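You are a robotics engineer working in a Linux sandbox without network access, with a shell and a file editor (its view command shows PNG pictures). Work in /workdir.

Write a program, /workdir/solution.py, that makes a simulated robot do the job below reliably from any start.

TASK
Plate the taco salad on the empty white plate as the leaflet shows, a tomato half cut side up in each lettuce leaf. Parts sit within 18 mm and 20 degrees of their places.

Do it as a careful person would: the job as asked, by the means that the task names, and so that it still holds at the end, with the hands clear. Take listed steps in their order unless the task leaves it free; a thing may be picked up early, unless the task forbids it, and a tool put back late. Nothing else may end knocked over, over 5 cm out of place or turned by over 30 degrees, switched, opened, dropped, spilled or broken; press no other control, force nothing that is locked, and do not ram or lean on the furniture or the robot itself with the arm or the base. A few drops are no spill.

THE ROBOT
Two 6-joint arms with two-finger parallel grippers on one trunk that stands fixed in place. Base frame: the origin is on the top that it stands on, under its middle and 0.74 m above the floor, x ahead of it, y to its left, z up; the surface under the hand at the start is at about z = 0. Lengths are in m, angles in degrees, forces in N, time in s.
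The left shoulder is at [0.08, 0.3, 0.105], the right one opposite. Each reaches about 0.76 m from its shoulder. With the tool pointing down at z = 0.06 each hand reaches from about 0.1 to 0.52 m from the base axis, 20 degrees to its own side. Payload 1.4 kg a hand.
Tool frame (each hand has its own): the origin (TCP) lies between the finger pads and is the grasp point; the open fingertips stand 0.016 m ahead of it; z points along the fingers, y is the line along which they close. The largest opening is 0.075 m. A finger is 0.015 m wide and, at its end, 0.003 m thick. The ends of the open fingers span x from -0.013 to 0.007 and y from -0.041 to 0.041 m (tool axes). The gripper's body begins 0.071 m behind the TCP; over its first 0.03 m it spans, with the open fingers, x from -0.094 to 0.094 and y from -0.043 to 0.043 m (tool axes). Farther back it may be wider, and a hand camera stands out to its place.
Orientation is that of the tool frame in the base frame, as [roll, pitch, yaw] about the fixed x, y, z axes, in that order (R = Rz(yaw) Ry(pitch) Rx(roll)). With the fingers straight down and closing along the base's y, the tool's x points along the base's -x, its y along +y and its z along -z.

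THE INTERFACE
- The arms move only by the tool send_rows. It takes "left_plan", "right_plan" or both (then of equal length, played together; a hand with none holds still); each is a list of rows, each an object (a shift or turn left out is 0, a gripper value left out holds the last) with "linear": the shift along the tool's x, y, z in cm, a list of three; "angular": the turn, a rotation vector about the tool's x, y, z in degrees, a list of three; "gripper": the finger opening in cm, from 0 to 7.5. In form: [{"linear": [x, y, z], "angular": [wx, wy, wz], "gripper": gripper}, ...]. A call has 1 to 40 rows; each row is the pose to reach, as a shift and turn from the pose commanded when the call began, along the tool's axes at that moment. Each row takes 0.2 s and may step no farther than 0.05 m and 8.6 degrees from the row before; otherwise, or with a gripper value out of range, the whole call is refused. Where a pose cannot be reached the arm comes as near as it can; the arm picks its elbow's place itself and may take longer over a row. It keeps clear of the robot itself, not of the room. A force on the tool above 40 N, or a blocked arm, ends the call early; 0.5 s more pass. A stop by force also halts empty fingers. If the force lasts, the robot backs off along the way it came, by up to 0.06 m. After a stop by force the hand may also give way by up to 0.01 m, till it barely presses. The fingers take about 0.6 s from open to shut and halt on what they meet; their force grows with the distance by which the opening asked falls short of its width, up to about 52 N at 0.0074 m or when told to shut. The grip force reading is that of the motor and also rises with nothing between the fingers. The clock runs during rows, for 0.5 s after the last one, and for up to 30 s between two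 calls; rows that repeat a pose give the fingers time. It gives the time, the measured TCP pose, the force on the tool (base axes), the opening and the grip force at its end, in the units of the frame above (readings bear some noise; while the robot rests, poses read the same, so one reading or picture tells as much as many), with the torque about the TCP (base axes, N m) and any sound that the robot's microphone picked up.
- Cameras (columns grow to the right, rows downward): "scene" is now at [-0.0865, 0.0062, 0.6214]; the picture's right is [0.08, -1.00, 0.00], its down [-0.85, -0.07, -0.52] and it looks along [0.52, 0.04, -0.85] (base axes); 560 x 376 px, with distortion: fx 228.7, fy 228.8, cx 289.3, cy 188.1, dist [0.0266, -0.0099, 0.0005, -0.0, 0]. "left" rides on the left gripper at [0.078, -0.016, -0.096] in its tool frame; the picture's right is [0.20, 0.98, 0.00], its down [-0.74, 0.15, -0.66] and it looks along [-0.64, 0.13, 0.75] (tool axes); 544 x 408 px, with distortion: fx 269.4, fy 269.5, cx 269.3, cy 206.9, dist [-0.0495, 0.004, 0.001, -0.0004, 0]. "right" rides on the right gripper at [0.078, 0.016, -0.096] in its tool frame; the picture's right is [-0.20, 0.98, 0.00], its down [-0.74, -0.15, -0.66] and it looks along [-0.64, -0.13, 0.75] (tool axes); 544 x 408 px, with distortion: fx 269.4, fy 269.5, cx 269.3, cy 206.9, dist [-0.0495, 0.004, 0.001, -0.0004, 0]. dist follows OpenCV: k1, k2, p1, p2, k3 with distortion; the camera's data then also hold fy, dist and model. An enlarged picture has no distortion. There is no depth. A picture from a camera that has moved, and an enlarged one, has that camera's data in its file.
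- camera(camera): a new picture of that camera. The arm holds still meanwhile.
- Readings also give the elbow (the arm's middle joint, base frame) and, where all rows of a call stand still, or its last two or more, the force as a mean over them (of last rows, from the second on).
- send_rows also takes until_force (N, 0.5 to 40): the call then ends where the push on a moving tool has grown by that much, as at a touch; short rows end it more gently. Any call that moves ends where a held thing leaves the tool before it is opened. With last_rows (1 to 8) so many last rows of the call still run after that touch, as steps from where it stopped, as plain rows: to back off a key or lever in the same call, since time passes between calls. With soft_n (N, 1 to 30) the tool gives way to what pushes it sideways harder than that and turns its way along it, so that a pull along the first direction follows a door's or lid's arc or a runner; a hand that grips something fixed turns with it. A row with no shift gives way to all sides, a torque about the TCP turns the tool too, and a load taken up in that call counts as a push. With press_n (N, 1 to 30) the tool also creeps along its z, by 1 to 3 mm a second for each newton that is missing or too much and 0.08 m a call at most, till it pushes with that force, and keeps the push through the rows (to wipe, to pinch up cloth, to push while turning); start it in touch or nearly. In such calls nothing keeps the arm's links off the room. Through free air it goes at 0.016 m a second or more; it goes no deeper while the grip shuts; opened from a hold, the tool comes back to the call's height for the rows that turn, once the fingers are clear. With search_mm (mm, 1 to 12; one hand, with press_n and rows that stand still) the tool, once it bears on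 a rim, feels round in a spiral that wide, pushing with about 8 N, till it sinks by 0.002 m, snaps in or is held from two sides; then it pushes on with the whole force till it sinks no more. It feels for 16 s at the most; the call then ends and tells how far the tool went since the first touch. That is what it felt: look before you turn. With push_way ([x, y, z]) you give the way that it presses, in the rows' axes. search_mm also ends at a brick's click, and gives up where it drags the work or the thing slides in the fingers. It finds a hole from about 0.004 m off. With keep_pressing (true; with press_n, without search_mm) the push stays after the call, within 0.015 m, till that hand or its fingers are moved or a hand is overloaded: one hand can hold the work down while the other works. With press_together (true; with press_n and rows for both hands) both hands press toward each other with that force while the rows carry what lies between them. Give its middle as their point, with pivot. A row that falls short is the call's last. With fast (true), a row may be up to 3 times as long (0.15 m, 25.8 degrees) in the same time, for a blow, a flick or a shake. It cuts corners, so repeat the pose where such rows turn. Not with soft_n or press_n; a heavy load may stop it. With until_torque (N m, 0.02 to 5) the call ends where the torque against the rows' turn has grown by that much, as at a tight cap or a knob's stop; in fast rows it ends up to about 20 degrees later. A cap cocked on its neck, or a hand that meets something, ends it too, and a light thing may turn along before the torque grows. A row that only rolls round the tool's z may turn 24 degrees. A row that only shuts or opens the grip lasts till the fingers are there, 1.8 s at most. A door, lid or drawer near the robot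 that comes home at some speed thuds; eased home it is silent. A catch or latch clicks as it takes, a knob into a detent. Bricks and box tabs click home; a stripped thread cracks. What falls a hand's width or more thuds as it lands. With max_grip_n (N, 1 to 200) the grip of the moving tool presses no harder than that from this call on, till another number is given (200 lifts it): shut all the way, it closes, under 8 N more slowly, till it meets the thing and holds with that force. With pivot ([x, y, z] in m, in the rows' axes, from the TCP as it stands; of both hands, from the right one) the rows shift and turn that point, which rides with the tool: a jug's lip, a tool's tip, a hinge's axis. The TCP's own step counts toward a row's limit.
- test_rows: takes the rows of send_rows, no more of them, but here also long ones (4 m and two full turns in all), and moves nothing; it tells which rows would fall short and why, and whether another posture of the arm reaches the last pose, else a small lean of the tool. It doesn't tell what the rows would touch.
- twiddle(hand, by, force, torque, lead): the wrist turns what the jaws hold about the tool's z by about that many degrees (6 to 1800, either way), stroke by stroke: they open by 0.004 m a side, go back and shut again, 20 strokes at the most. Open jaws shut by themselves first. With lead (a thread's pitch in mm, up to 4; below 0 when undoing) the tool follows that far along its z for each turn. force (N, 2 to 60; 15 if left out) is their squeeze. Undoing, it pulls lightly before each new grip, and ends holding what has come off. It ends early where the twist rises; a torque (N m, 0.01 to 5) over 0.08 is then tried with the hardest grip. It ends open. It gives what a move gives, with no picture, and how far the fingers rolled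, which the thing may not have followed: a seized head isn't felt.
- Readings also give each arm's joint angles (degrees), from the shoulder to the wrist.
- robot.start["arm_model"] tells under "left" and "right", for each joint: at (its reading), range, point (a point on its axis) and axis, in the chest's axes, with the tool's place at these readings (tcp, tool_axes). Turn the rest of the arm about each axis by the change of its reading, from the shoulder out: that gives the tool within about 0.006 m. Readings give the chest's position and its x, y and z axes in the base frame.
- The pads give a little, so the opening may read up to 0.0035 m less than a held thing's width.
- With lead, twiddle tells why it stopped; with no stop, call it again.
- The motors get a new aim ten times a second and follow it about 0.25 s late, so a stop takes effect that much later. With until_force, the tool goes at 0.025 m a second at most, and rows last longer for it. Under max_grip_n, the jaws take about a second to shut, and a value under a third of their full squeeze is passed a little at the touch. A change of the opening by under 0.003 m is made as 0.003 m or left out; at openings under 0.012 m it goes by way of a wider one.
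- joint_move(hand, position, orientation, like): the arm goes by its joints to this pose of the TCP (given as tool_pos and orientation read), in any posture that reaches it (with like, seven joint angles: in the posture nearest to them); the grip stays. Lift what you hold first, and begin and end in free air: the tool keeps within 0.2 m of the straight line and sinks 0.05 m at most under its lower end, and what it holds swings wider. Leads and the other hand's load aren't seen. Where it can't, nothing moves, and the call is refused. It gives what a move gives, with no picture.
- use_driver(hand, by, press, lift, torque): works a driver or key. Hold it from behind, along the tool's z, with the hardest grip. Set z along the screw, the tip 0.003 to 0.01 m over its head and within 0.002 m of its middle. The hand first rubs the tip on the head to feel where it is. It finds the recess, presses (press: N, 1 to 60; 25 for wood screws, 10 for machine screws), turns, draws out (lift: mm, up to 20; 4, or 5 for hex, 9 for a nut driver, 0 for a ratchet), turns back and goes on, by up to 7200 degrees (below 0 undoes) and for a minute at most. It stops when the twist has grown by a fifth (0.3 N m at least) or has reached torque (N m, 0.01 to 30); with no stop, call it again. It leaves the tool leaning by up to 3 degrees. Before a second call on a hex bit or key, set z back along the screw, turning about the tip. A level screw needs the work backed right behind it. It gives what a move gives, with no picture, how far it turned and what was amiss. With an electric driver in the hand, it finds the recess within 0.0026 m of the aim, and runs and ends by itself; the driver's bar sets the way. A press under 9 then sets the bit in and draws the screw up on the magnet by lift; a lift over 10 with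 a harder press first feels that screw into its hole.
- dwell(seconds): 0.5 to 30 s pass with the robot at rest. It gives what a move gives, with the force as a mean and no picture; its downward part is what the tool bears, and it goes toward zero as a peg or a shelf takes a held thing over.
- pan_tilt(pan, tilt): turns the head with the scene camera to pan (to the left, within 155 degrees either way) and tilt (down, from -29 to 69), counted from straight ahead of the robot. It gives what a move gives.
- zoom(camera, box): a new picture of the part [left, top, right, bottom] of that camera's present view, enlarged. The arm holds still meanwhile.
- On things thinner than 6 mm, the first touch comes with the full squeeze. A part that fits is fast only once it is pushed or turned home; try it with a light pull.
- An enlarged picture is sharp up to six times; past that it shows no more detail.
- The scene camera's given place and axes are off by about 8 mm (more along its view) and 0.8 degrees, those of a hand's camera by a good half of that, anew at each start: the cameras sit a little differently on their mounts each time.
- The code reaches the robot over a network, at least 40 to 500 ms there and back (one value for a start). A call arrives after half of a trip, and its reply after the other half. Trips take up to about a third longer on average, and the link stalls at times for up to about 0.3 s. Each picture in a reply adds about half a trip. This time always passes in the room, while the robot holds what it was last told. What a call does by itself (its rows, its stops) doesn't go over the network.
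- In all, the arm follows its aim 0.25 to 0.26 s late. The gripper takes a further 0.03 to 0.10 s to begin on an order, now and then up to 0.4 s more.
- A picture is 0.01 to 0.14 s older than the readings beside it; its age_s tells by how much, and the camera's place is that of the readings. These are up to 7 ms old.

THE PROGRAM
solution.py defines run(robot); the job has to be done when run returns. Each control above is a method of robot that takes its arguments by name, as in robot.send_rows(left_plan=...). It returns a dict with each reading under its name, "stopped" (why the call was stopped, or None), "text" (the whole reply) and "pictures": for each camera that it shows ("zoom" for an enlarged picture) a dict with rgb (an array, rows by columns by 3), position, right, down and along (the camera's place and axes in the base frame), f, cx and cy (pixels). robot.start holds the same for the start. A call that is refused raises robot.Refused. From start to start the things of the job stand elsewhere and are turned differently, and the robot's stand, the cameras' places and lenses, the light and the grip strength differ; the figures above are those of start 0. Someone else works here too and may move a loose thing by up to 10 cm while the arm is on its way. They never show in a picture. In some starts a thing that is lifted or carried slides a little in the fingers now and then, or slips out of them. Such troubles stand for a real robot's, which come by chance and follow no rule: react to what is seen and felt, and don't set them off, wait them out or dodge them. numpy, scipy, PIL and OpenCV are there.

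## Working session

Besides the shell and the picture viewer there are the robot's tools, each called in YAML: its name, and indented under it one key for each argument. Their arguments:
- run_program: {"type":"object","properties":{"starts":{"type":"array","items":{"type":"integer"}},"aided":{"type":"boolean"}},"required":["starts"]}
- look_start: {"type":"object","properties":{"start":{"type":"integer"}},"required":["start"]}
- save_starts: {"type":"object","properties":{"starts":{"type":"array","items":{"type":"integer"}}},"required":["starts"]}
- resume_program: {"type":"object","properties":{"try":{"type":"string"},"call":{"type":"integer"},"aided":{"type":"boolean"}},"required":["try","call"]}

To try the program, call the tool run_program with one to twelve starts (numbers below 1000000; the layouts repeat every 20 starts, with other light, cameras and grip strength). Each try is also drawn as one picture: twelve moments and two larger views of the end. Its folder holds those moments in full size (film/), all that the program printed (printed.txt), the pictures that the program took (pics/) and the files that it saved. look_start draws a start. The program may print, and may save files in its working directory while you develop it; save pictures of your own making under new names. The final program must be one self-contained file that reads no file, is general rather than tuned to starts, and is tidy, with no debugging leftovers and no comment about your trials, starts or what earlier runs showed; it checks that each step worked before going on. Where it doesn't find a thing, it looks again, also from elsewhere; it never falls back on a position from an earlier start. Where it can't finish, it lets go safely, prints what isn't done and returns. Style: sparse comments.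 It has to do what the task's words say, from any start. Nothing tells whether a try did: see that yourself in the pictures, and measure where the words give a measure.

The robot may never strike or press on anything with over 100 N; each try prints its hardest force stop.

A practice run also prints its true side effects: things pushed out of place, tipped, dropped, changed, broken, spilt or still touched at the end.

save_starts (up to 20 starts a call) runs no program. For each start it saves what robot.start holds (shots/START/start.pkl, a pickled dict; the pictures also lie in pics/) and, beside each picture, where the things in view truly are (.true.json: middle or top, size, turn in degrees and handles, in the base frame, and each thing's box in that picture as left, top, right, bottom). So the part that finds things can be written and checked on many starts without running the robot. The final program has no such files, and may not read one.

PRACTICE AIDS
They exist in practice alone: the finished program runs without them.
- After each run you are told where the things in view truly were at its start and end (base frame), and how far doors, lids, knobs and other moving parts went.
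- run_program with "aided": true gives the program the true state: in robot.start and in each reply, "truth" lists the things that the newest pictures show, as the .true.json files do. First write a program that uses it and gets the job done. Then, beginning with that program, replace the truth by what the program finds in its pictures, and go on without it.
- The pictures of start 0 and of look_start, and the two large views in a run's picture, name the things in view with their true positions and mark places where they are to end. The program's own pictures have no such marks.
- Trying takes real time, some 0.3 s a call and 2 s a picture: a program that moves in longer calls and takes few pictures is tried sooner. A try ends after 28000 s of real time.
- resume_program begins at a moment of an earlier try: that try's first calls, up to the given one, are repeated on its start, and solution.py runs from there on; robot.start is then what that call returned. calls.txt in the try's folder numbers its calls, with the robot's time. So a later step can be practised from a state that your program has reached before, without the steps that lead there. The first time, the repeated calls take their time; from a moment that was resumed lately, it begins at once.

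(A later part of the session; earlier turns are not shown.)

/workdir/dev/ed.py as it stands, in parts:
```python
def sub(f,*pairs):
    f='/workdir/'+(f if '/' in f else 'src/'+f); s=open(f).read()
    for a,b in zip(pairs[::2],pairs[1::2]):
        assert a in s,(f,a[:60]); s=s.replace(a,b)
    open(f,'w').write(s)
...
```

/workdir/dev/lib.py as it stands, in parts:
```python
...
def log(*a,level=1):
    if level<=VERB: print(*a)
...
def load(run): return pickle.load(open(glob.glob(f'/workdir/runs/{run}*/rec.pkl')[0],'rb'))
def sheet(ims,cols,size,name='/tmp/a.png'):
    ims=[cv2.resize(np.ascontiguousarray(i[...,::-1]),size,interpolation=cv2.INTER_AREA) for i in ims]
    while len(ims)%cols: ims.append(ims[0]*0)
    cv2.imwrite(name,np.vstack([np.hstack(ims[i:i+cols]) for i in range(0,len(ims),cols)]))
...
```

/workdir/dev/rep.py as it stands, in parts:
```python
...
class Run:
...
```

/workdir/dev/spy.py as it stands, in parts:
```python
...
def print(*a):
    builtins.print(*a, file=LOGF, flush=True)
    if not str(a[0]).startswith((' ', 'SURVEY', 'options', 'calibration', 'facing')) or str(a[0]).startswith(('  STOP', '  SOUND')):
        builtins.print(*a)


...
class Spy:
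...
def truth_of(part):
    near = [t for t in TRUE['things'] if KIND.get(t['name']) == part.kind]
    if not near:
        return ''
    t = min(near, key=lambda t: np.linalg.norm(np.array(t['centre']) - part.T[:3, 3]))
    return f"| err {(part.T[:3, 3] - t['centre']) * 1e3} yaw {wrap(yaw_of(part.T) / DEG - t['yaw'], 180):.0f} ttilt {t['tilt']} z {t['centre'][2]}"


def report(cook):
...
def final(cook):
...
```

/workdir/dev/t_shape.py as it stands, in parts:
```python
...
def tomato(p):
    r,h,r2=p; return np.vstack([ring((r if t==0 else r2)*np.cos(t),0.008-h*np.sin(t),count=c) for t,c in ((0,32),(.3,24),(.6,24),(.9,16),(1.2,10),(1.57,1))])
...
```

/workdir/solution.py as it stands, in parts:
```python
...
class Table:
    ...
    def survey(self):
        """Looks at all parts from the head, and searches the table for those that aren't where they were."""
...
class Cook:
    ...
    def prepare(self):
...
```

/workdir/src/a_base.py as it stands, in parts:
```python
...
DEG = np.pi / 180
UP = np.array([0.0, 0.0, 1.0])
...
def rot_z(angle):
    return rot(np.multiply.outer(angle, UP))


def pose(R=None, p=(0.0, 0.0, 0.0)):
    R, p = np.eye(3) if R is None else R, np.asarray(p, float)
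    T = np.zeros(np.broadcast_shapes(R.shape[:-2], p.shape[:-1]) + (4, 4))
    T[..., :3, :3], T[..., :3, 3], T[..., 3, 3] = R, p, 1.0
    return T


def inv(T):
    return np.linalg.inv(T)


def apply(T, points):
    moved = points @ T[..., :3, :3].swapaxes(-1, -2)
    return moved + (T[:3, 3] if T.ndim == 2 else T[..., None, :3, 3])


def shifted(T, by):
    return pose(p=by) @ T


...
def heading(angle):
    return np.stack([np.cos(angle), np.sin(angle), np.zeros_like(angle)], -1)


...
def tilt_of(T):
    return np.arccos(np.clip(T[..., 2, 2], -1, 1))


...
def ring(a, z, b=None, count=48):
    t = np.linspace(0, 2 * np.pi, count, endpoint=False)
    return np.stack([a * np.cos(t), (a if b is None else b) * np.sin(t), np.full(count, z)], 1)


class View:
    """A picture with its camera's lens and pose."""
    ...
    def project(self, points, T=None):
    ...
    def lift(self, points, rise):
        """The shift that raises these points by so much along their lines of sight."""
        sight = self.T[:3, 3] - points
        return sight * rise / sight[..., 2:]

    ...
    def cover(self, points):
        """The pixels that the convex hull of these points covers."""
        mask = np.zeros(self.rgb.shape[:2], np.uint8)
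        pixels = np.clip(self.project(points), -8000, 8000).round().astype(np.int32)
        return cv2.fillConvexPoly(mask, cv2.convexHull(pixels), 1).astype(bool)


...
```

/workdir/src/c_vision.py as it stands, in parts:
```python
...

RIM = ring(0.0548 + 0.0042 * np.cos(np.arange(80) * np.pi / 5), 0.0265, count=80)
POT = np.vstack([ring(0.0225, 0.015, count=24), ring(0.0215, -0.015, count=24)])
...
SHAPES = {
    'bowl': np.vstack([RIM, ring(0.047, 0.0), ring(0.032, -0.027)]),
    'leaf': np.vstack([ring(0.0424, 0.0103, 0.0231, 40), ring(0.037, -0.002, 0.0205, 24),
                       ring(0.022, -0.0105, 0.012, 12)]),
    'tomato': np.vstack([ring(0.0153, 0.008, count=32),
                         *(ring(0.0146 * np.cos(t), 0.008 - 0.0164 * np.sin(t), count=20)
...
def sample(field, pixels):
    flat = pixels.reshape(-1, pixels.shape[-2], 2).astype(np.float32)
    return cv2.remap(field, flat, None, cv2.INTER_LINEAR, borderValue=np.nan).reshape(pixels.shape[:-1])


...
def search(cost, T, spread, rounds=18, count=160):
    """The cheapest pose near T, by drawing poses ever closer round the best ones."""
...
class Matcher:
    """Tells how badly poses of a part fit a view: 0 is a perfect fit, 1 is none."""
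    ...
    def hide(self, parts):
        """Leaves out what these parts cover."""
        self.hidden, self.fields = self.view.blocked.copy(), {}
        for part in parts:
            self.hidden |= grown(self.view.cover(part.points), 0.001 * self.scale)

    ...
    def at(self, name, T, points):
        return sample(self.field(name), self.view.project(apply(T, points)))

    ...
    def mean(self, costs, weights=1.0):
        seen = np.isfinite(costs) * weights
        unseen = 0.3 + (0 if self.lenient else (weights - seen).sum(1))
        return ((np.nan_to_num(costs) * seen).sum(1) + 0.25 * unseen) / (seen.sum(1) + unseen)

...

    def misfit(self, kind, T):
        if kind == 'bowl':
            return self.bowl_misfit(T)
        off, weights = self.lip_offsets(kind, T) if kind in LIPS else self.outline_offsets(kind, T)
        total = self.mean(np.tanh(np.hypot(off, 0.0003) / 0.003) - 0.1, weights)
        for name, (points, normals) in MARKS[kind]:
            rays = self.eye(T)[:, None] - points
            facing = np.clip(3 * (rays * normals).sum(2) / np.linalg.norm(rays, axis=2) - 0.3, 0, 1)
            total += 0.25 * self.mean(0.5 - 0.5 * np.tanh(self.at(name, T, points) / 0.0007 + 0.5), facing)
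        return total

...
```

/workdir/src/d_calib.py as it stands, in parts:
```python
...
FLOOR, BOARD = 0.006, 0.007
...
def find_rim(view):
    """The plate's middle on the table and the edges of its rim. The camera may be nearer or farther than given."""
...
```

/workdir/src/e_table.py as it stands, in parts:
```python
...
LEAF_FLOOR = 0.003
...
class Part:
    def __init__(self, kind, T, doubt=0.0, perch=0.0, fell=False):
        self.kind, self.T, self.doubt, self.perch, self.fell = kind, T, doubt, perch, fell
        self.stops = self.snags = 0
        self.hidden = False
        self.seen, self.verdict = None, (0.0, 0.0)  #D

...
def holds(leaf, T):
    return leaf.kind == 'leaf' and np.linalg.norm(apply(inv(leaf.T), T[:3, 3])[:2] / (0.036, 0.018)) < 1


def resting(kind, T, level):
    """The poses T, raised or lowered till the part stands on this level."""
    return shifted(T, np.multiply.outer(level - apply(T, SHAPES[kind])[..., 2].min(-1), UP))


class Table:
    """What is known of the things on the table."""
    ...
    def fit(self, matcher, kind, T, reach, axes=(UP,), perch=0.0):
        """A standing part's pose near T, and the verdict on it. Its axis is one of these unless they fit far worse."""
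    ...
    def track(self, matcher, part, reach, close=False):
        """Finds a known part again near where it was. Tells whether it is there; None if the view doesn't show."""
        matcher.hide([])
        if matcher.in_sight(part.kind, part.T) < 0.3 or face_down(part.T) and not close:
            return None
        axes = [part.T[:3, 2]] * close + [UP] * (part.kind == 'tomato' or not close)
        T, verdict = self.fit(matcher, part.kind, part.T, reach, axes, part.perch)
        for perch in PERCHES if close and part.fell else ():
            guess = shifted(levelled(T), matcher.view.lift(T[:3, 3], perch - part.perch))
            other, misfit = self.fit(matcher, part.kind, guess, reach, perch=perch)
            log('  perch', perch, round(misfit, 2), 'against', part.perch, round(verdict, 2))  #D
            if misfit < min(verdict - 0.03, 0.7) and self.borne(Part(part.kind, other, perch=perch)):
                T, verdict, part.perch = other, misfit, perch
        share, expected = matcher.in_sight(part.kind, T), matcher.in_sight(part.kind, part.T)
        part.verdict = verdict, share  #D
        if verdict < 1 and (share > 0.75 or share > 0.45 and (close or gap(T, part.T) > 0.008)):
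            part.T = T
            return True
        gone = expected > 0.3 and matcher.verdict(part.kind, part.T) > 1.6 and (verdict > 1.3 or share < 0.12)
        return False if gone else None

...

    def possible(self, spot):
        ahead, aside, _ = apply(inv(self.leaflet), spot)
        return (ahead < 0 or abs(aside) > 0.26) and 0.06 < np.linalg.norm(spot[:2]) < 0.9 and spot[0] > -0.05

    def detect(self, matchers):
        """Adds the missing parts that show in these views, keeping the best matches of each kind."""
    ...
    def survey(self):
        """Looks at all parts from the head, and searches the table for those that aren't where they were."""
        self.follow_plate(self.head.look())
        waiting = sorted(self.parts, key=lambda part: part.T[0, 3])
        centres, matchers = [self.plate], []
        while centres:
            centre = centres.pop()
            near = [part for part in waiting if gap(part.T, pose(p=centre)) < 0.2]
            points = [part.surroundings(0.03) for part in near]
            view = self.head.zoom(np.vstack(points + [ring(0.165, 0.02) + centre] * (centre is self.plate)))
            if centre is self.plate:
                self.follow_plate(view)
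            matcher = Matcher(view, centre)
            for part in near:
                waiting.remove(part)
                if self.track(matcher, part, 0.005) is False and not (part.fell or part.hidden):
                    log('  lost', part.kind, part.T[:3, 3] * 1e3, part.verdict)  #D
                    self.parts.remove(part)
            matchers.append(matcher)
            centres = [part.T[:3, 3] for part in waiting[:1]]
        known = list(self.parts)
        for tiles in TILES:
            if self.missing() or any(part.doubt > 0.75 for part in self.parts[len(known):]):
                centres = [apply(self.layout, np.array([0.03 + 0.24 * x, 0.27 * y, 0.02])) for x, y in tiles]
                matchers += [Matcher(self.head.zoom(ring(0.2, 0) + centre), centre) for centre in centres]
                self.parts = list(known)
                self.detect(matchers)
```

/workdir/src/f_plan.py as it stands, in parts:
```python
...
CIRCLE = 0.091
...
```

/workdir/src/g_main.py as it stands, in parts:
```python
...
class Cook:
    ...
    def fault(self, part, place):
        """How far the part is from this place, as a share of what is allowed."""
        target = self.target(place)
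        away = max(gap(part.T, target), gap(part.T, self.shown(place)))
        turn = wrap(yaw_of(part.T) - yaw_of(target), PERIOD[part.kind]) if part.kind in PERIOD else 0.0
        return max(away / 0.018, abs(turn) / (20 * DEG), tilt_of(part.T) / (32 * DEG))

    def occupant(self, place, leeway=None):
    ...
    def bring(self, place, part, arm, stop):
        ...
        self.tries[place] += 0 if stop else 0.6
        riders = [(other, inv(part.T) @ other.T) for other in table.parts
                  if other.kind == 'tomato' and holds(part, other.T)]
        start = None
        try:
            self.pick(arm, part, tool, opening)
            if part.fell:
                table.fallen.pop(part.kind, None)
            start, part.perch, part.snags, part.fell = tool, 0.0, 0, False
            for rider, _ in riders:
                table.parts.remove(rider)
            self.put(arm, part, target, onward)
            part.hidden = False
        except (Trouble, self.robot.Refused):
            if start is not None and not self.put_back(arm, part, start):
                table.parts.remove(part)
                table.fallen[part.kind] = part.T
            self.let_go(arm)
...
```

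```bash
cd /workdir/dev; cat > t_lean.py <<'EOF'
from lib import *
import json,lib
from multiprocessing import Pool
from PIL import Image
lib.VERB=0
def last_view(r):
    scene=sorted(glob.glob(r+'/pics/*_scene.png'),key=lambda f:int(os.path.basename(f).split('_')[0]))[-1]
    n=int(os.path.basename(scene).split('_')[0]); z=r+'/pics/%03d_zoom'%(n+1)
    if not os.path.exists(z+'.png'): return None
    J=json.load(open(z+'.json')); J['rgb']=np.array(Image.open(z+'.png').convert('RGB'))
    v=View(J); plate=find_rim(v)[0]
    if plate is None: return None
    b=v.rgb[v.cover(ring(0.135,0.015)+plate)&~v.cover(ring(0.12,0.015)+plate)]; v.white=np.median(b,0)
    return v,plate
def one(r):
    got=last_view(r)
    if got is None: return []
    v,plate=got; facing=-45*DEG if int(r.split('start')[1])%20==14 else 0
    t=Table(None); t.plate=plate; out=[]
    t.parts=[Part('bowl',resting('bowl',pose(rot_z(facing-90*DEG),plate),FLOOR))]
    M=Matcher(v,plate)
    for b in (0,68,-68):
        a=facing+b*DEG
        leaf=resting('leaf',pose(rot_z(a+90*DEG),plate+CIRCLE*heading(a)),FLOOR)
        t.parts.append(Part('leaf',t.fit(M,'leaf',leaf,0.005)[0]))
        T=resting('tomato',pose(p=t.parts[-1].T[:3,3]),FLOOR+LEAF_FLOOR)
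        T,verdict=t.fit(M,'tomato',T,0.005)
        out.append((r.split('/')[-1],b,T,verdict,M.hidden.copy(),v))
    return out
if __name__=='__main__':
    runs=[r for k in ('082','093','097','107','112','118') for r in sorted(glob.glob(f'/workdir/runs/{k}_start*'))]
    res=sum(Pool(2).map(one,runs),[]); pickle.dump([(a,b,T,w,h,dict(v.__dict__)) for a,b,T,w,h,v in res],open('/tmp/lean.pkl','wb'))
    print(len(res),[(x[0],x[1],round(tilt_of(x[2])/DEG),round(x[3],2)) for x in res if tilt_of(x[2])>0.02 or x[3]>0.8 or '427' in x[0]])
EOF
time python t_lean.py
```

```text
216 [('082_start101', 68, 18, 0.38), ('082_start101', -68, 17, 0.45), ('082_start103', 68, 13, 0.19), ('082_start103', -68, 14, 0.26), ('082_start104', 68, 13, 0.2), ('082_start106', 68, 12, 0.38), ('082_start106', -68, 13, 0.28), ('082_start108', 68, 13, 0.25), ('082_start108', -68, 13, 0.26), ('082_start109', 68, 16, 0.3), ('082_start109', -68, 16, 0.32), ('082_start110', 68, 18, 0.34), ('082_start110', -68, 17, 0.32), ('082_start112', 68, 17, 0.28), ('082_start112', -68, 15, 0.28), ('082_start114', 0, 13, 0.2), ('082_start115', 68, 18, 0.27), ('082_start115', -68, 15, 0.33), ('082_start116', 68, 12, 0.18), ('093_start300', 68, 13, 0.23), ('093_start302', 68, 17, 0.21), ('093_start302', -68, 16, 0.29), ('093_start305', 68, 19, 0.25), ('093_start305', -68, 16, 0.26), ('093_start307', 68, 13, 0.21), ('093_start307', -68, 17, 0.29), ('093_start308', 68, 16, 0.31), ('093_start308', -68, 13, 0.31), ('093_start311', 68, 16, 0.22), ('093_start311', -68, 13, 0.25), ('093_start313', 68, 16, 0.23), ('093_start313', -68, 15, 0.27), ('093_start314', 0, 13, 0.28), ('093_start317', 68, 17, 0.32), ('093_start317', -68, 17, 0.32), ('093_start318', 68, 15, 0.2), ('093_start318', -68, 14, 0.21), ('097_start321', 68, 16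, 0.25), ('097_start321', -68, 15, 0.28), ('097_start323', 68, 17, 0.29), ('097_start323', -68, 15, 0.31), ('097_start326', 68, 12, 0.28), ('097_start328', 68, 18, 0.42), ('097_start328', -68, 14, 0.28), ('097_start329', 68, 12, 0.21), ('097_start330', 68, 16, 0.32), ('097_start330', -68, 15, 0.29), ('097_start332', 68, 17, 0.31), ('097_start332', -68, 16, 0.29), ('097_start334', 0, 14, 0.23), ('097_start334', 68, 0, 0.94), ('097_start335', 68, 15, 0.31), ('097_start335', -68, 12, 0.32), ('097_start336', 68, 17, 0.22), ('097_start338', 68, 15, 0.17), ('107_start342', 68, 17, 0.26), ('107_start342', -68, 15, 0.29), ('107_start345', 68, 16, 0.24), ('107_start345', -68, 15, 0.28), ('107_start347', 68, 17, 0.3), ('107_start347', -68, 16, 0.3), ('107_start351', 68, 15, 0.22), ('107_start351', -68, 14, 0.25), ('107_start353', 68, 15, 0.22), ('107_start354', 0, 15, 0.26), ('107_start354', -68, 11, 0.16), ('107_start357', 68, 15, 0.23), ('107_start359', 68, 17, 0.22), ('107_start359', -68, 15, 0.25), ('107_start368', 68, 14, 0.28), ('107_start368', -68, 11, 0.24), ('107_start372', 68, 15, 0.21), ('107_start372', -68, 13, 0.27), ('112_start383', 68, 15, 0.27), ('112_start383', -68, 12, 0.28), ('112_start384', 68, 15, 0.23), ('112_start386', 68, 16, 0.33), ('112_start386', -68, 14, 0.32), ('112_start389', 68, 0, 0.94), ('112_start389', -68, 16, 0.33), ('112_start390', 68, 14, 0.26), ('112_start390', -68, 15, 0.28), ('112_start395', 68, 15, 0.29), ('112_start395', -68, 14, 0.3), ('112_start396', 68, 13, 0.21), ('112_start398', 68, 15, 0.24), ('112_start398', -68, 13, 0.3), ('112_start399', 68, 13, 0.13), ('112_start400', 68, 15, 0.18), ('112_start400', -68, 16, 0.22), ('112_start413', 68, 17, 0.24), ('112_start413', -68, 13, 0.28), ('112_start414', 0, 15, 0.37), ('112_start414', -68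, 15, 0.26), ('118_start420', 68, 14, 0.22), ('118_start421', 68, 17, 0.3), ('118_start421', -68, 17, 0.34), ('118_start422', 68, 14, 0.2), ('118_start422', -68, 15, 0.25), ('118_start425', 68, 19, 0.32), ('118_start425', -68, 16, 0.36), ('118_start427', 0, 0, 0.33), ('118_start427', 68, 13, 0.22), ('118_start427', -68, 0, 0.36), ('118_start428', 68, 17, 0.33), ('118_start428', -68, 16, 0.31), ('118_start429', 68, 15, 0.27), ('118_start429', -68, 14, 0.3), ('118_start432', 68, 14, 0.22), ('118_start437', 0, 12, 0.18), ('118_start437', 68, 15, 0.22), ('118_start437', -68, 14, 0.26), ('118_start439', 68, 17, 0.2), ('118_start439', -68, 15, 0.26)]
real	0m32.631s
user	0m59.003s
sys	0m0.923s
```

```bash
cd /workdir/dev; cat > t_face.py <<'EOF'
from lib import *
import lib
from multiprocessing import Pool
res=pickle.load(open('/tmp/lean.pkl','rb'))
FACE=np.array([[x,y,0.008] for x in np.arange(-13,13.1,1)*1e-3 for y in np.arange(-13,13.1,1)*1e-3 if np.hypot(x,y)<0.0132])
def pattern(ro=0.0075,rc=0.0047,core=0.0032,soft=0.0008):
    d=np.linalg.norm(FACE[:,None]-ring(ro,0.008,count=3),axis=2).min(1)
    r=np.linalg.norm(FACE[:,:2],axis=1)
    return np.tanh((rc-d)/soft)*(0.5+0.5*np.tanh((r-core)/soft))-(0.5-0.5*np.tanh((r-core)/soft))
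P=pattern()
def face(M,T,name='red light'):
    def cost(poses):
        v=M.at(name,poses,FACE); ok=np.isfinite(v); n=ok.sum(1,keepdims=True)+1e-6
        v=np.nan_to_num(v); v=(v-v.sum(1,keepdims=True)/n)*ok; p=(P-(P*ok).sum(1,keepdims=True)/n)*ok
        return (v*p).sum(1)/np.sqrt((v*v).sum(1)*(p*p).sum(1)+1e-9)*np.minimum(1,n[:,0]/len(P)/0.5)
    face=apply(T,0.008*UP); base=pose(p=face-0.008*UP)
    g=shifted((base@pose(rot_z(np.arange(12)*10*DEG)))[:,None],np.mgrid[-3:4,-3:4,:1].reshape(3,-1).T*0.0012).reshape(-1,4,4)
    T=g[cost(g).argmin()]
    C=pose(p=0.008*UP)
    T=search(lambda F:cost(F@inv(C)),T@C,[0.001,0.001,0,0.2,0.2,0.1],14)@inv(C)
    return T,-cost(T[None])[0],np.isfinite(M.at(name,T,FACE)).mean()
def one(x):
    a,b,T,w,h,d=x; v=View.__new__(View); v.__dict__.update(d)
    M=Matcher(v,T[:3,3]); M.hidden=h; M.fields={}
    F,c,seen=face(M,T)
    sight=(v.T-T)[:3,3]*[1,1,0]; sight/=np.linalg.norm(sight)
    g=np.array([[x,y,0.008] for x in np.arange(-20,20,.5)*1e-3 for y in np.arange(-20,20,.5)*1e-3])
    im=np.stack([sample(v.rgb[...,k].astype(np.float32),v.project(apply(F,g))) for k in range(3)],-1).reshape(80,80,3)
    return a,b,tilt_of(F)/DEG,np.degrees(np.arcsin(F[:3,2]@sight)),np.degrees(np.arcsin(F[:3,2]@np.cross(UP,sight))),c,seen,im
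if __name__=='__main__':
    out=Pool(2).map(one,res); A=np.array([o[2:7] for o in out])
    np.set_printoptions(precision=2)
    print('pct',np.percentile(A,[2,10,50,90,98],axis=0))
    print([(o[0],o[1],round(o[2]),round(o[3]),round(o[5],2),round(o[6],2)) for o in out if o[2]>9 or o[5]<0.4])
    good=[o[7] for o in out if o[6]>0.99 and o[5]>0.5]
    ims=[np.mean(good,0)]+[o[7] for o in sorted(out,key=lambda o:-o[2])[:17]]
    sheet([np.clip(np.nan_to_num(i)*1.3,0,255).astype(np.uint8) for i in ims],6,(240,240))
EOF
time python t_face.py
```

```text
pct [[ 0.49 -3.88 -3.04  0.67  0.69]
 [ 0.8  -0.86 -1.78  0.78  0.81]
 [ 2.08  1.41 -0.09  0.82  1.  ]
 [ 4.87  4.24  1.76  0.86  1.  ]
 [13.5   8.98  5.51  0.88  1.  ]]
[('093_start318', 0, 10, 10, 0.83, 1.0), ('097_start334', 68, 50, -31, 0.27, 0.26), ('097_start338', 68, 14, 9, 0.77, 1.0), ('107_start340', 0, 13, 12, 0.59, 0.94), ('107_start347', 0, 22, 22, 0.85, 0.92), ('112_start389', 68, 34, -27, 0.43, 0.31), ('118_start427', 0, 30, 30, 0.82, 0.84)]
real	0m16.555s
user	0m27.246s
sys	0m1.685s
```

View /tmp/a.png

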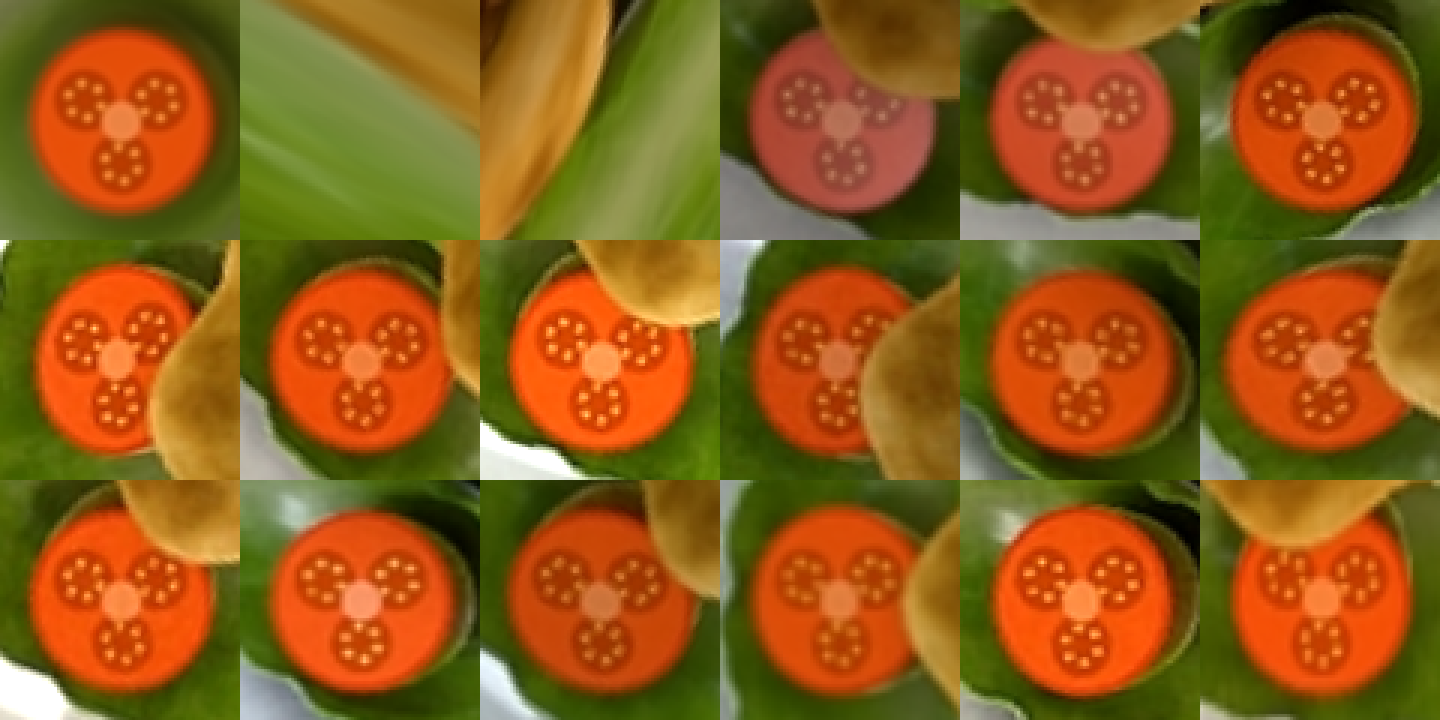

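```bash
cd /workdir/dev; ls -t probes | head; ls -d ../runs/11[3-7]*; for r in ../runs/11[3-6]*389; do echo $r; tail -32 $r/solution.py | cut -c1-160; done | tail -45; sed -n 130,164p ../src/d_calib.py; grep -n "class Head" -A32 ../src/b_arm.py; cat ed.py
```

```text
lime.py
tom.py
tipped.py
plan.py
bowl.py
retrace.py
stuck.py
reach2.py
reach.py
one.py
../runs/113_start389
../runs/114_start389
../runs/115_start389
../runs/116_start127
../runs/117_start122
    cook.table.survey()
    report(cook)
    print('truth', [(np.round(t['centre'], 3), t['tilt'], {k: v for k, v in t.items() if k not in ('name', 'centre', 'tilt')}) for t in TRUE['things'] if 'tomat
    print('seen', [(p.T[:3, 3] * 1e3, p.T[:3, 2] * 100) for p in cook.table.parts if p.kind == 'tomato'])
    for p in cook.table.parts:
        if p.kind == 'tomato' and p.T[1, 3] < -0.2 and p.T[0, 3] > 0.47:
            arm = cook.arms[1]
            for yaw in (0, 1.0, -1.0):
                tool = arm.leaned(pose(rot_z(yaw) @ DOWN, p.T[:3, 3]))
                cook.hover(arm, p, tool)
                print('seen', p.T[:3, 3] * 1e3, p.T[:3, 2] * 100)
    report(cook)
../runs/115_start389
    pickle.dump(VIEWS, open('views.pkl', 'wb'))
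    pickle.dump((dict(TRUE['robot'].start), TRUE['calls'], TRUE.get('parts'), cook.head.seat, cook.head.white, cook.table.leaflet, cook.table.facing, [(a.offset
    print('FINAL tries', {k: round(v, 1) for k, v in cook.tries.items() if v > 1.3}, 'cpu', round(time.process_time()))
    if TRUE['things'] and cook.table.facing is not None:
        cook.head.look()
        print('SCORE', score(TRUE['things'], round(cook.table.facing / (15 * DEG)) * 15 * DEG))


def slant(tool):
    return round(np.degrees(np.arccos(min(1, -tool[2, 2]))))


def run(robot):
    import base64,zlib
    st,plate,seat,white,leaflet,facing,arms=pickle.loads(zlib.decompress(base64.b64decode(BLOB)))
    robot=Spy(robot); robot.start=st
    cook=Cook(robot); atexit.register(final,cook)
    now=robot.dwell(seconds=0.5)
    for a,c in zip(cook.arms,arms):
        a.offsets,a.seat,a.white=c; a.take(now); a.aim=a.read; a.trail=[a.aim]
    t=cook.table; cook.head.seat,cook.head.white,t.leaflet,t.facing,t.plate=seat,white,leaflet,facing,plate
    cook.prepare=lambda:None
    probe(cook)
    final(cook)

def probe(cook):
    del STEPS[3:]
    for a in cook.arms: a.parked, a.trail = True, [a.aim]
    cook.work()
    cook.park()
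    print('undone', cook.undone())
def plate_colour(view, plate):
    inside = view.cover(ring(0.1, FLOOR) + plate)
    bright = view.rgb.max(2) > 0.7 * np.percentile(view.rgb.max(2)[inside], 80)
    return np.median(view.rgb[inside & bright], 0)


def calibrate(head, rounds):
    """Fits the joints' offsets and the cameras' seats to the plate's rim and the fingertips.

    A round is an arm, its views of the plate with the poses read, and a view from the head."""
    data = []
    for arm, shots, overview in rounds:
        plate, rim = find_rim(overview)
        tips = np.nanmedian([fingertips(view, inv(read) @ view.given) for view, read in shots], 0)
        data.append((plate, tips, rim, [seek_rim(view, plate, read[:3, 3]) for view, read in shots]))
    per_arm = np.repeat([0.1, 0.035, 0.004, 0.007], [2, 6, 3, 3])
    spread = np.r_[0.005, 0.005, 0.012, [0.01] * 3, np.tile(per_arm, len(rounds))]

    def misfit(x):
        result = [x / spread]
        for (arm, shots, overview), (plate, tips, rim, edges), y in zip(rounds, data, x[6:].reshape(-1, 14)):
            plate, seat = plate + [y[0], y[1], 0], nudged(arm.mount, y[8:]) @ inv(arm.mount)
            T = head.view.given @ nudged(np.eye(4), x[:6]) @ inv(head.view.given) @ overview.given
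            result.append(rim_misfit(overview, T, plate, rim) * 60 / overview.focal[0])
            for (view, read), seen in zip(shots, edges):
                T = arm.true_pose(read, y[2:8]) @ seat @ inv(read) @ view.given
                result.append(rim_misfit(view, T, plate, seen) * 0.1)
            result.append(np.nan_to_num(view.project(FINGERTIPS, seat @ inv(read) @ view.given) - tips).ravel())
        return np.concatenate(result)

    fit = least_squares(misfit, np.zeros(len(spread)), x_scale=spread, loss='soft_l1', ftol=1e-4)
    head.seat = nudged(np.eye(4), fit.x[:6])
    for (arm, _, _), y in zip(rounds, fit.x[6:].reshape(-1, 14)):
        arm.offsets, arm.seat = y[2:8], nudged(arm.mount, y[8:]) @ inv(arm.mount)
    log('calibration', fit.x[:6] * 1e3, [(np.degrees(y[2:8]), y[8:11] * 1e3) for y in fit.x[6:].reshape(-1, 14)], fit.cost)  #D
42:class Head:
43-    """The scene camera."""
44-
45-    def __init__(self, robot):
46-        self.robot, self.seat, self.white, self.view = robot, np.eye(4), None, None
47-
48-    def look(self):
49-        self.view = View(self.robot.camera(camera='scene')['pictures']['scene'], self.white)
50-        self.view.T = self.view.given @ self.seat
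51-        return self.view
52-
53-    def zoom(self, points):
54-        view = View(self.robot.zoom(camera='scene', box=self.view.box(points))['pictures']['zoom'], self.white)
55-        view.T = self.view.given @ self.seat @ inv(self.view.given) @ view.given
56-        return view
57-
58-
59-class Arm:
60-    """One arm. Poses given to it and read from it are true ones, by its calibration."""
61-
62-    def __init__(self, robot, side):
63-        self.robot, self.side = robot, side
64-        self.chain = Chain(robot.start, side)
65-        self.outward = np.sign(self.chain.base[1])
66-        self.offsets, self.errors = np.zeros(6), []
67-        self.take(robot.start)
68-        self.aim = self.read
69-        self.lens = View(robot.start['pictures'][side])
70-        self.mount = self.lens.T = inv(self.read) @ self.lens.given
71-        self.seat, self.white = np.eye(4), None
72-        self.reserve = 4 * DEG
73-        self.parked, self.trail = False, [self.aim]
74-
def sub(f,*pairs):
    f='/workdir/'+(f if '/' in f else 'src/'+f); s=open(f).read()
    for a,b in zip(pairs[::2],pairs[1::2]):
        assert a in s,(f,a[:60]); s=s.replace(a,b)
    open(f,'w').write(s)
def cut(f,a,b,new):
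    f='/workdir/'+(f if '/' in f else 'src/'+f); s=open(f).read(); i=s.index(a); j=s.index(b,i) if b else len(s); open(f,'w').write(s[:i]+new+s[j:])
```

```bash
cd /workdir/dev; grep -n "def ring" -A8 ../src/a_base.py; grep -n "def nudged" -A6 ../src/a_base.py; grep -n "def swing" -A8 ../src/a_base.py;  grep -n "def levelled" -A6 ../src/a_base.py; cat > e.py <<'EOF'
from ed import *
sub('c_vision.py',
'''RIM = ring(0.0548''','''def cut_face():
    """Points on a tomato's cut face, about its middle, and how dark they are: three seed chambers round a pale core."""
    points = np.mgrid[-13:14, -13:14, :1].reshape(3, -1).T * 0.001
    points = points[np.linalg.norm(points, axis=1) < 0.0132]
    chamber = np.tanh(5.9 - np.linalg.norm(points[:, None] - ring(0.0073, 0, count=3), axis=2).min(1) / 0.0008)
    core = 0.5 + 0.5 * np.tanh(4 - np.linalg.norm(points, axis=1) / 0.0008)
    return points, chamber * (1 - core) - core


FACE, FACE_SHADES = cut_face()
RIM = ring(0.0548''',
'''    def misfit(self, kind, T):
''','''    def face_misfit(self, T):
        """The same for poses of a tomato's cut face, by its pattern alone."""
        light = self.at('red light', T, FACE)
        seen = self.at('ripe', T, FACE) > 0.0008
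        count = seen.sum(1, keepdims=True) + 1e-6
        a, b = (np.where(seen, v - np.where(seen, v, 0).sum(1, keepdims=True) / count, 0) for v in (light, FACE_SHADES))
        alike = -(a * b).sum(1) / np.sqrt((a * a).sum(1) * (b * b).sum(1) + 1e-9)
        return 1 - alike * np.minimum(1, seen.mean(1) / 0.65)

    def misfit(self, kind, T):
''')
sub('e_table.py',
'''        self.stops = self.snags = 0
''','''        self.stops = self.snags = self.lean = 0
''',
'''    def possible(self, spot):
''','''    def check_lean(self, matcher, tomato):
        """A tomato's outline tells little of its lean; the pattern on its cut face does."""
        turns = pose(rot_z(np.arange(12) * 10 * DEG)[:, None], apply(tomato.T, 0.008 * UP))
        grid = shifted(turns, np.mgrid[-3:4, -3:4, :1].reshape(3, -1).T * 0.0012).reshape(-1, 4, 4)
        face = search(matcher.face_misfit, grid[matcher.face_misfit(grid).argmin()], [0.001, 0.001, 0, 0.2, 0.2, 0.1])
        misfit = matcher.face_misfit(face[None])[0]
        tomato.lean = tilt_of(face) if misfit < 0.3 else 0
        tomato.face = face, misfit  #D
        if tomato.lean > 12 * DEG:
            log('  leans', round(tomato.lean / DEG), round(misfit, 2), truth_of(tomato))  #D
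            T = face @ pose(p=-0.008 * UP)
            rise = tomato.points[:, 2].min() - apply(T, SHAPES['tomato'])[:, 2].min()
            tomato.T = shifted(T, matcher.view.lift(T[:3, 3], rise))

    def possible(self, spot):
''',
'''                if self.track(matcher, part, 0.005) is False and not (part.fell or part.hidden):
''','''                seen = self.track(matcher, part, 0.005)
                if seen and part.kind == 'tomato' and any(holds(leaf, part.T) for leaf in self.parts):
                    self.check_lean(matcher, part)
                if seen is False and not (part.fell or part.hidden):
''')
sub('g_main.py',
'''        return max(away / 0.018, abs(turn) / (20 * DEG), tilt_of(part.T) / (32 * DEG))
''','''        return max(away / 0.018, max(abs(turn), part.lean) / (20 * DEG), tilt_of(part.T) / (32 * DEG))
''',
'''            start, part.perch, part.snags, part.fell = tool, 0.0, 0, False
''','''            start, part.perch, part.snags, part.lean, part.fell = tool, 0.0, 0, 0, False
''')
EOF
python e.py; cat > t_face2.py <<'EOF'
from lib import *
import lib
from multiprocessing import Pool
lib.VERB=0; lib.truth_of=lambda p:''
res=pickle.load(open('/tmp/lean.pkl','rb'))
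def one(x):
    a,b,T,w,h,d=x; v=View.__new__(View); v.__dict__.update(d)
    M=Matcher(v,T[:3,3]); M.hidden=h; M.fields={}
    p=Part('tomato',T); Table(None).check_lean(M,p); F,c=p.face
    sight=(v.T-T)[:3,3]*[1,1,0]; sight/=np.linalg.norm(sight)
    return a,b,tilt_of(F)/DEG,np.degrees(np.arcsin(F[:3,2]@sight)),np.degrees(np.arcsin(F[:3,2]@np.cross(UP,sight))),c,(p.T-T)[:3,3]*1e3
if __name__=='__main__':
    out=Pool(2).map(one,res); A=np.array([o[2:6] for o in out])
    np.set_printoptions(precision=2)
    print('pct',np.percentile(A,[2,10,50,90,98],axis=0))
    print([(o[0],o[1],round(o[2]),round(o[3]),round(o[5],2),o[6]) for o in out if o[2]>7 or o[5]>0.27])
EOF
time python t_face2.py
```

```text
94:def ring(a, z, b=None, count=48):
95-    t = np.linspace(0, 2 * np.pi, count, endpoint=False)
96-    return np.stack([a * np.cos(t), (a if b is None else b) * np.sin(t), np.full(count, z)], 1)
97-
98-
99-class View:
100-    """A picture with its camera's lens and pose."""
101-    height_doubt = 0  #D
102-
52:def nudged(T, x):
53-    """T shifted by x[:3] and turned about its own origin by x[3:6], both in base axes."""
54-    return pose(rot(x[..., 3:6]) @ T[:3, :3], T[:3, 3] + x[..., :3])
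55-
56-
57-def wrap(angle, period=2 * np.pi):
58-    return (angle + period / 2) % period - period / 2
65:def swing(axis):
66-    """The shortest turn that takes the vertical to this axis."""
67-    across = np.cross(UP, axis)
68-    size = np.linalg.norm(across, axis=-1, keepdims=True)
69-    return across / np.maximum(size, 1e-9) * np.arctan2(size, axis[..., 2:])
70-
71-
72-def tilt_of(T):
73-    return np.arccos(np.clip(T[..., 2, 2], -1, 1))
81:def levelled(T):
82-    return pose(rot_z(yaw_of(T)), T[:3, 3])
83-
84-
85-def turn_from(T, poses):
86-    return 0.0 if T is None else np.linalg.norm(rotvec(poses[..., :3, :3] @ T[:3, :3].T), axis=-1)
87-
pct [[ 0.34 -1.63 -3.12  0.11]
 [ 0.92 -0.21 -1.79  0.13]
 [ 2.63  2.24 -0.13  0.16]
 [ 5.69  5.26  1.63  0.22]
 [12.3  10.4   3.15  0.29]]
[('082_start116', 0, 10, 10, 0.15, array([0., 0., 0.])), ('082_start116', 68, 4, 3, 0.34, array([0., 0., 0.])), ('093_start305', 68, 4, -2, 0.29, array([0., 0., 0.])), ('093_start307', 68, 7, 5, 0.22, array([0., 0., 0.])), ('093_start318', 0, 11, 11, 0.16, array([0., 0., 0.])), ('097_start328', 68, 2, 0, 0.3, array([0., 0., 0.])), ('097_start334', 68, 4, 2, 1.0, array([0., 0., 0.])), ('097_start335', 0, 14, 13, 0.18, array([ 1.43, -0.38,  0.  ])), ('097_start336', 68, 1, 0, 0.29, array([0., 0., 0.])), ('097_start338', 68, 14, 10, 0.22, array([ 0.74, -0.07, -0.02])), ('107_start347', 0, 23, 23, 0.13, array([ 1.12, -0.25,  0.42])), ('107_start359', 68, 7, 2, 0.27, array([0., 0., 0.])), ('112_start389', 68, 8, -2, 1.0, array([0., 0., 0.])), ('112_start395', 0, 7, 7, 0.16, array([0., 0., 0.])), ('118_start427', 0, 33, 33, 0.17, array([ 1.39, -0.48,  0.63])), ('118_start432', 0, 13, 13, 0.16, array([1.12, 0.12, 0.02]))]
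real	0m33.467s
user	1m1.042s
sys	0m3.337s
```

```bash
cd /workdir/dev; sed -i 's/ring(0.0073, 0, count=3)/ring(0.0075, 0, count=3)/' ../src/c_vision.py; python t_face2.py; cat > probes/calib_only.py <<'EOF'

def run(robot):
    robot = Spy(robot)
    cook = Cook(robot)
    cook.prepare()
    cook.table.survey()
    report(cook)
    final(cook)
EOF
cd ..; ./build.sh; cat dev/probes/calib_only.py >> solution.py; tail -3 runs/107_start347/calls.txt
```

```text
pct [[ 0.44 -2.5  -3.73  0.12]
 [ 0.78 -0.91 -2.    0.14]
 [ 2.16  1.51 -0.05  0.17]
 [ 5.16  4.21  1.74  0.22]
 [ 9.64  8.42  3.56  0.29]]
[('082_start116', 0, 11, 11, 0.15, array([0., 0., 0.])), ('082_start116', 68, 3, 3, 0.34, array([0., 0., 0.])), ('093_start305', 68, 4, -3, 0.29, array([0., 0., 0.])), ('093_start318', 0, 11, 10, 0.17, array([0., 0., 0.])), ('097_start321', 0, 7, 4, 0.11, array([0., 0., 0.])), ('097_start328', 68, 4, -1, 0.3, array([0., 0., 0.])), ('097_start334', 68, 4, 2, 1.0, array([0., 0., 0.])), ('097_start335', 0, 7, 6, 0.18, array([0., 0., 0.])), ('097_start336', 68, 1, 0, 0.29, array([0., 0., 0.])), ('097_start338', 68, 14, 9, 0.23, array([ 0.65,  0.01, -0.02])), ('107_start347', 0, 22, 22, 0.14, array([ 0.97, -0.5 ,  0.39])), ('107_start359', 68, 7, 1, 0.27, array([0., 0., 0.])), ('112_start389', 68, 8, -2, 1.0, array([0., 0., 0.])), ('118_start427', 0, 31, 30, 0.18, array([ 1.  , -0.67,  0.61]))]
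476 776.8 s send_rows
477 777.0 s camera
478 777.4 s zoom
```

run_program:
  starts: [427,347]
  aided: true

```text
start 427: the program ran to its end; ended at 105 s after 62 calls; force stops 0; side effects: none; picture: runs/119_start427/film.png
truly, at the start (base frame, m): serving plate middle [0.341, 0.055, 0.012], turned -85.0 degrees; filled tortilla bowl middle [0.444, 0.404, 0.034], turned 55.0 degrees; salsa pot middle [0.171, 0.352, 0.015], turned -179.0 degrees; sour cream pot middle [0.246, 0.298, 0.022], turned 31.0 degrees; lettuce leaf middle [0.201, -0.167, 0.014], turned 138.0 degrees; vine tomato half middle [0.488, -0.364, 0.008], turned 77.0 degrees; lettuce leaf middle [0.312, -0.183, 0.018], turned 140.0 degrees; vine tomato half middle [0.378, -0.326, 0.015], turned 93.0 degrees; lettuce leaf middle [0.474, -0.245, 0.018], turned -156.0 degrees; vine tomato half middle [0.367, -0.273, 0.015], turned -90.0 degrees; lime wedge middle [0.313, -0.303, 0.019], turned -90.0 degrees; lime wedge middle [0.258, -0.303, 0.019], turned -84.0 degrees; prep board middle [0.36, 0.329, 0.004], turned -91.0 degrees; prep board middle [0.351, -0.243, 0.004], turned -90.0 degrees; checked tea towel middle [0.367, 0.585, 0.024], its own corners [[0.404, 0.534, 0.001], [0.246, 0.602, 0.001], [0.293, 0.518, 0.001], [0.553, 0.649, 0.001]], 17% lying open; plating leaflet middle [0.627, 0.04, 0.133], turned -93.0 degrees
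truly, at the end (base frame, m): serving plate middle [0.267, 0.044, 0.012], turned -85.0 degrees; filled tortilla bowl middle [0.444, 0.404, 0.034], turned 55.0 degrees; salsa pot middle [0.171, 0.352, 0.015], turned -179.0 degrees; sour cream pot middle [0.246, 0.298, 0.022], turned 31.0 degrees; lettuce leaf middle [0.201, -0.167, 0.014], turned 138.0 degrees; vine tomato half middle [0.488, -0.364, 0.008], turned 77.0 degrees; lettuce leaf middle [0.312, -0.183, 0.018], turned 140.0 degrees; vine tomato half middle [0.378, -0.326, 0.015], turned 93.0 degrees; lettuce leaf middle [0.474, -0.245, 0.018], turned -156.0 degrees; vine tomato half middle [0.367, -0.273, 0.015], turned -90.0 degrees; lime wedge middle [0.313, -0.303, 0.019], turned -90.0 degrees; lime wedge middle [0.258, -0.303, 0.019], turned -84.0 degrees; checked tea towel middle [0.367, 0.585, 0.024], its own corners [[0.404, 0.534, 0.001], [0.246, 0.602, 0.001], [0.293, 0.518, 0.001], [0.553, 0.649, 0.001]], 17% lying open
FINAL tries {} cpu 16
SCORE bow401/145 lea232/50 lea312/-18 lea143/-62 tom317 tom407 tom242 sou298 sal271 lim430/-109 lim266/121

start 347: the program ran to its end; ended at 85 s after 43 calls; force stops 0; side effects: none; picture: runs/119_start347/film.png
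truly, at the start (base frame, m): serving plate middle [0.341, 0.055, 0.012], turned -85.0 degrees; filled tortilla bowl middle [0.444, 0.404, 0.034], turned 55.0 degrees; salsa pot middle [0.171, 0.352, 0.015], turned -179.0 degrees; sour cream pot middle [0.246, 0.298, 0.022], turned 31.0 degrees; lettuce leaf middle [0.201, -0.167, 0.014], turned 138.0 degrees; vine tomato half middle [0.488, -0.364, 0.008], turned 77.0 degrees; lettuce leaf middle [0.312, -0.183, 0.018], turned 140.0 degrees; vine tomato half middle [0.378, -0.326, 0.015], turned 93.0 degrees; lettuce leaf middle [0.474, -0.245, 0.018], turned -156.0 degrees; vine tomato half middle [0.367, -0.273, 0.015], turned -90.0 degrees; lime wedge middle [0.313, -0.303, 0.019], turned -90.0 degrees; lime wedge middle [0.258, -0.303, 0.019], turned -84.0 degrees; prep board middle [0.36, 0.329, 0.004], turned -91.0 degrees; prep board middle [0.351, -0.243, 0.004], turned -90.0 degrees; checked tea towel middle [0.367, 0.585, 0.024], its own corners [[0.404, 0.534, 0.001], [0.246, 0.602, 0.001], [0.293, 0.518, 0.001], [0.553, 0.649, 0.001]], 17% lying open; plating leaflet middle [0.627, 0.04, 0.133], turned -93.0 degrees
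truly, at the end (base frame, m): serving plate middle [0.341, 0.055, 0.012], turned -85.0 degrees; filled tortilla bowl middle [0.444, 0.404, 0.034], turned 55.0 degrees; salsa pot middle [0.171, 0.352, 0.015], turned -179.0 degrees; sour cream pot middle [0.246, 0.298, 0.022], turned 31.0 degrees; lettuce leaf middle [0.201, -0.167, 0.014], turned 138.0 degrees; vine tomato half middle [0.488, -0.364, 0.008], turned 77.0 degrees; lettuce leaf middle [0.312, -0.183, 0.018], turned 140.0 degrees; vine tomato half middle [0.378, -0.326, 0.015], turned 93.0 degrees; lettuce leaf middle [0.474, -0.245, 0.018], turned -156.0 degrees; vine tomato half middle [0.367, -0.273, 0.015], turned -90.0 degrees; lime wedge middle [0.313, -0.303, 0.019], turned -90.0 degrees; lime wedge middle [0.258, -0.303, 0.019], turned -84.0 degrees; checked tea towel middle [0.367, 0.585, 0.024], its own corners [[0.404, 0.534, 0.001], [0.246, 0.602, 0.001], [0.293, 0.518, 0.001], [0.553, 0.649, 0.001]], 17% lying open
FINAL tries {} cpu 14
SCORE bow364/145 lea267/50 lea328/-18 lea166/-62 tom334 tom412 tom244 sou280 sal274 lim441/-115 lim276/115
```

```bash
cd /workdir/dev; cat > e.py <<'EOF'
from ed import *
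sub('e_table.py',
'''                seen = self.track(matcher, part, 0.005)
                if seen and part.kind == 'tomato' and any(holds(leaf, part.T) for leaf in self.parts):
                    self.check_lean(matcher, part)
                if seen is False and not (part.fell or part.hidden):
''','''                if self.track(matcher, part, 0.005) is False and not (part.fell or part.hidden):
''',
'''                self.detect(matchers)
''','''                self.detect(matchers)
        for part in self.parts:
            if part.kind == 'tomato' and any(holds(leaf, part.T) for leaf in self.parts):
                self.check_lean(matchers[0], part)
''',
'''        turns = pose(rot_z(np.arange(12) * 10 * DEG)[:, None], apply''','''        matcher.hide([])
        turns = pose(rot_z(np.arange(12) * 10 * DEG)[:, None], apply''',
'if misfit < 0.3 else 0','if misfit < 0.36 else 0')
EOF
python e.py; python t_face2.py; cat > t_face3.py <<'EOF'
from rep import *
import lib
from multiprocessing import Pool
lib.VERB=0; lib.truth_of=lambda p:''
RUNS=[d.split('/')[3] for d in sorted(glob.glob('/workdir/runs/0[6789]?_*/calls.pkl')+glob.glob('/workdir/runs/1[01]?_*/calls.pkl'))]
def one(name):
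    out=[]
    try: r=Run(name)
    except Exception: return out
    for k in range(0,len(r.parts or []),2):
        try: V,plate,parts=r.survey(k)
        except Exception: continue
        ts=[p for p in parts if p.kind=='tomato' and any(holds(l,p.T) for l in parts)]
        if not ts or len(V)<2: continue
        M=Matcher(V[1],plate); n=r.parts[k][0]
        trs=[c[2]['truth'] for c in r.calls[:n] if c[0]=='camera' and c[1]['camera']=='scene' and c[2].get('truth')]
        for p in ts:
            tr=min([q for q in (trs[-1] if trs else []) if 'tomato' in q['name']] or [None],key=lambda q:np.linalg.norm(np.array(q['centre'])-p.T[:3,3]) if q else 0)
            t0=tilt_of(p.T)/DEG
            Table(None).check_lean(M,p)
            out.append((name,n,tr['tilt'] if tr else -1,round(p.lean/DEG),round(p.face[1],2),round(t0)))
    return out
if __name__=='__main__':
    res=sum(Pool(2).map(one,RUNS),[]); A=np.array([x[2:] for x in res])
    np.set_printoptions(precision=2)
    print(len(A),np.percentile(A,[50,90,98,100],axis=0)); print([x for x in res if x[3]>9 or x[4]>0.36 or x[2]>5])
EOF
time python t_face3.py
```

```text
pct [[ 0.44 -2.11 -3.58  0.12]
 [ 0.77 -0.71 -1.94  0.14]
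 [ 2.1   1.5  -0.09  0.17]
 [ 5.09  4.2   1.82  0.22]
 [ 9.88  9.    3.56  0.29]]
[('082_start116', 0, 8, 8, 0.15, array([0., 0., 0.])), ('082_start116', 68, 3, 3, 0.34, array([0., 0., 0.])), ('093_start305', 68, 4, -3, 0.29, array([0., 0., 0.])), ('093_start318', 0, 11, 10, 0.17, array([0., 0., 0.])), ('097_start321', 0, 7, 4, 0.12, array([0., 0., 0.])), ('097_start328', 68, 4, -1, 0.3, array([0., 0., 0.])), ('097_start334', 68, 4, 2, 1.0, array([0., 0., 0.])), ('097_start335', 0, 7, 6, 0.18, array([0., 0., 0.])), ('097_start336', 68, 1, 0, 0.29, array([0., 0., 0.])), ('097_start338', 68, 14, 9, 0.23, array([ 0.65,  0.01, -0.02])), ('107_start347', 0, 23, 22, 0.15, array([ 1.  , -0.65,  0.41])), ('107_start359', 68, 7, 1, 0.27, array([0., 0., 0.])), ('112_start389', 68, 8, -2, 1.0, array([0., 0., 0.])), ('118_start427', 0, 34, 34, 0.19, array([ 1.26, -0.64,  0.74])), ('118_start432', 0, 11, 11, 0.17, array([0., 0., 0.]))]
583 [[  0.     2.     0.17  13.  ]
 [  0.     3.     0.26  17.  ]
 [128.36   9.8    0.56  54.  ]
 [169.    28.     1.    58.  ]]
[('078_start54', 71, 0, 0, 1.0, 0), ('084_start120', 496, 0, 19, 0.28, 0), ('084_start120', 555, 0, 20, 0.29, 0), ('084_start120', 597, 0, 20, 0.27, 0), ('084_start120', 631, 0, 20, 0.27, 0), ('085_start127', 290, 169, 0, 0.6, 58), ('085_start127', 343, 167, 0, 0.6, 48), ('085_start127', 406, 169, 0, 0.52, 46), ('085_start127', 486, 128, 0, 0.56, 54), ('085_start127', 548, 128, 0, 0.53, 56), ('085_start127', 619, 128, 0, 0.56, 54), ('085_start127', 685, 128, 0, 0.56, 56), ('085_start127', 752, 128, 0, 0.54, 55), ('085_start127', 826, 128, 0, 0.58, 55), ('085_start127', 903, 129, 0, 0.49, 57), ('085_start127', 977, 129, 0, 0.62, 54), ('085_start127', 1041, 129, 0, 0.58, 58), ('085_start127', 1119, 129, 0, 0.52, 57), ('085_start127',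 1175, 168, 0, 0.55, 53), ('085_start127', 1221, 168, 0, 0.56, 54), ('085_start127', 1256, 168, 0, 0.55, 54), ('085_start127', 1306, 168, 0, 0.56, 53), ('085_start127', 1411, 168, 0, 0.56, 53), ('085_start129', 510, 0, 28, 0.35, 0), ('085_start129', 510, 0, 0, 0.57, 14), ('085_start129', 904, 0, 0, 0.44, 0), ('086_start130', 659, 36, 0, 0.5, 50), ('086_start130', 727, 10, 8, 0.13, 25), ('092_start288', 335, 0, 13, 0.29, 0), ('092_start288', 399, 0, 15, 0.3, 0), ('092_start288', 452, 0, 14, 0.3, 0), ('092_start288', 504, 0, 14, 0.29, 0), ('092_start288', 559, 0, 14, 0.3, 0), ('092_start288', 611, 0, 15, 0.3, 0), ('092_start288', 664, 0, 15, 0.31, 0), ('109_start359', 10, 7, 5, 0.26, 0), ('110_start340', 702, 0, 0, 0.55, 14)]
real	1m26.742s
user	2m33.668s
sys	0m6.063s
```

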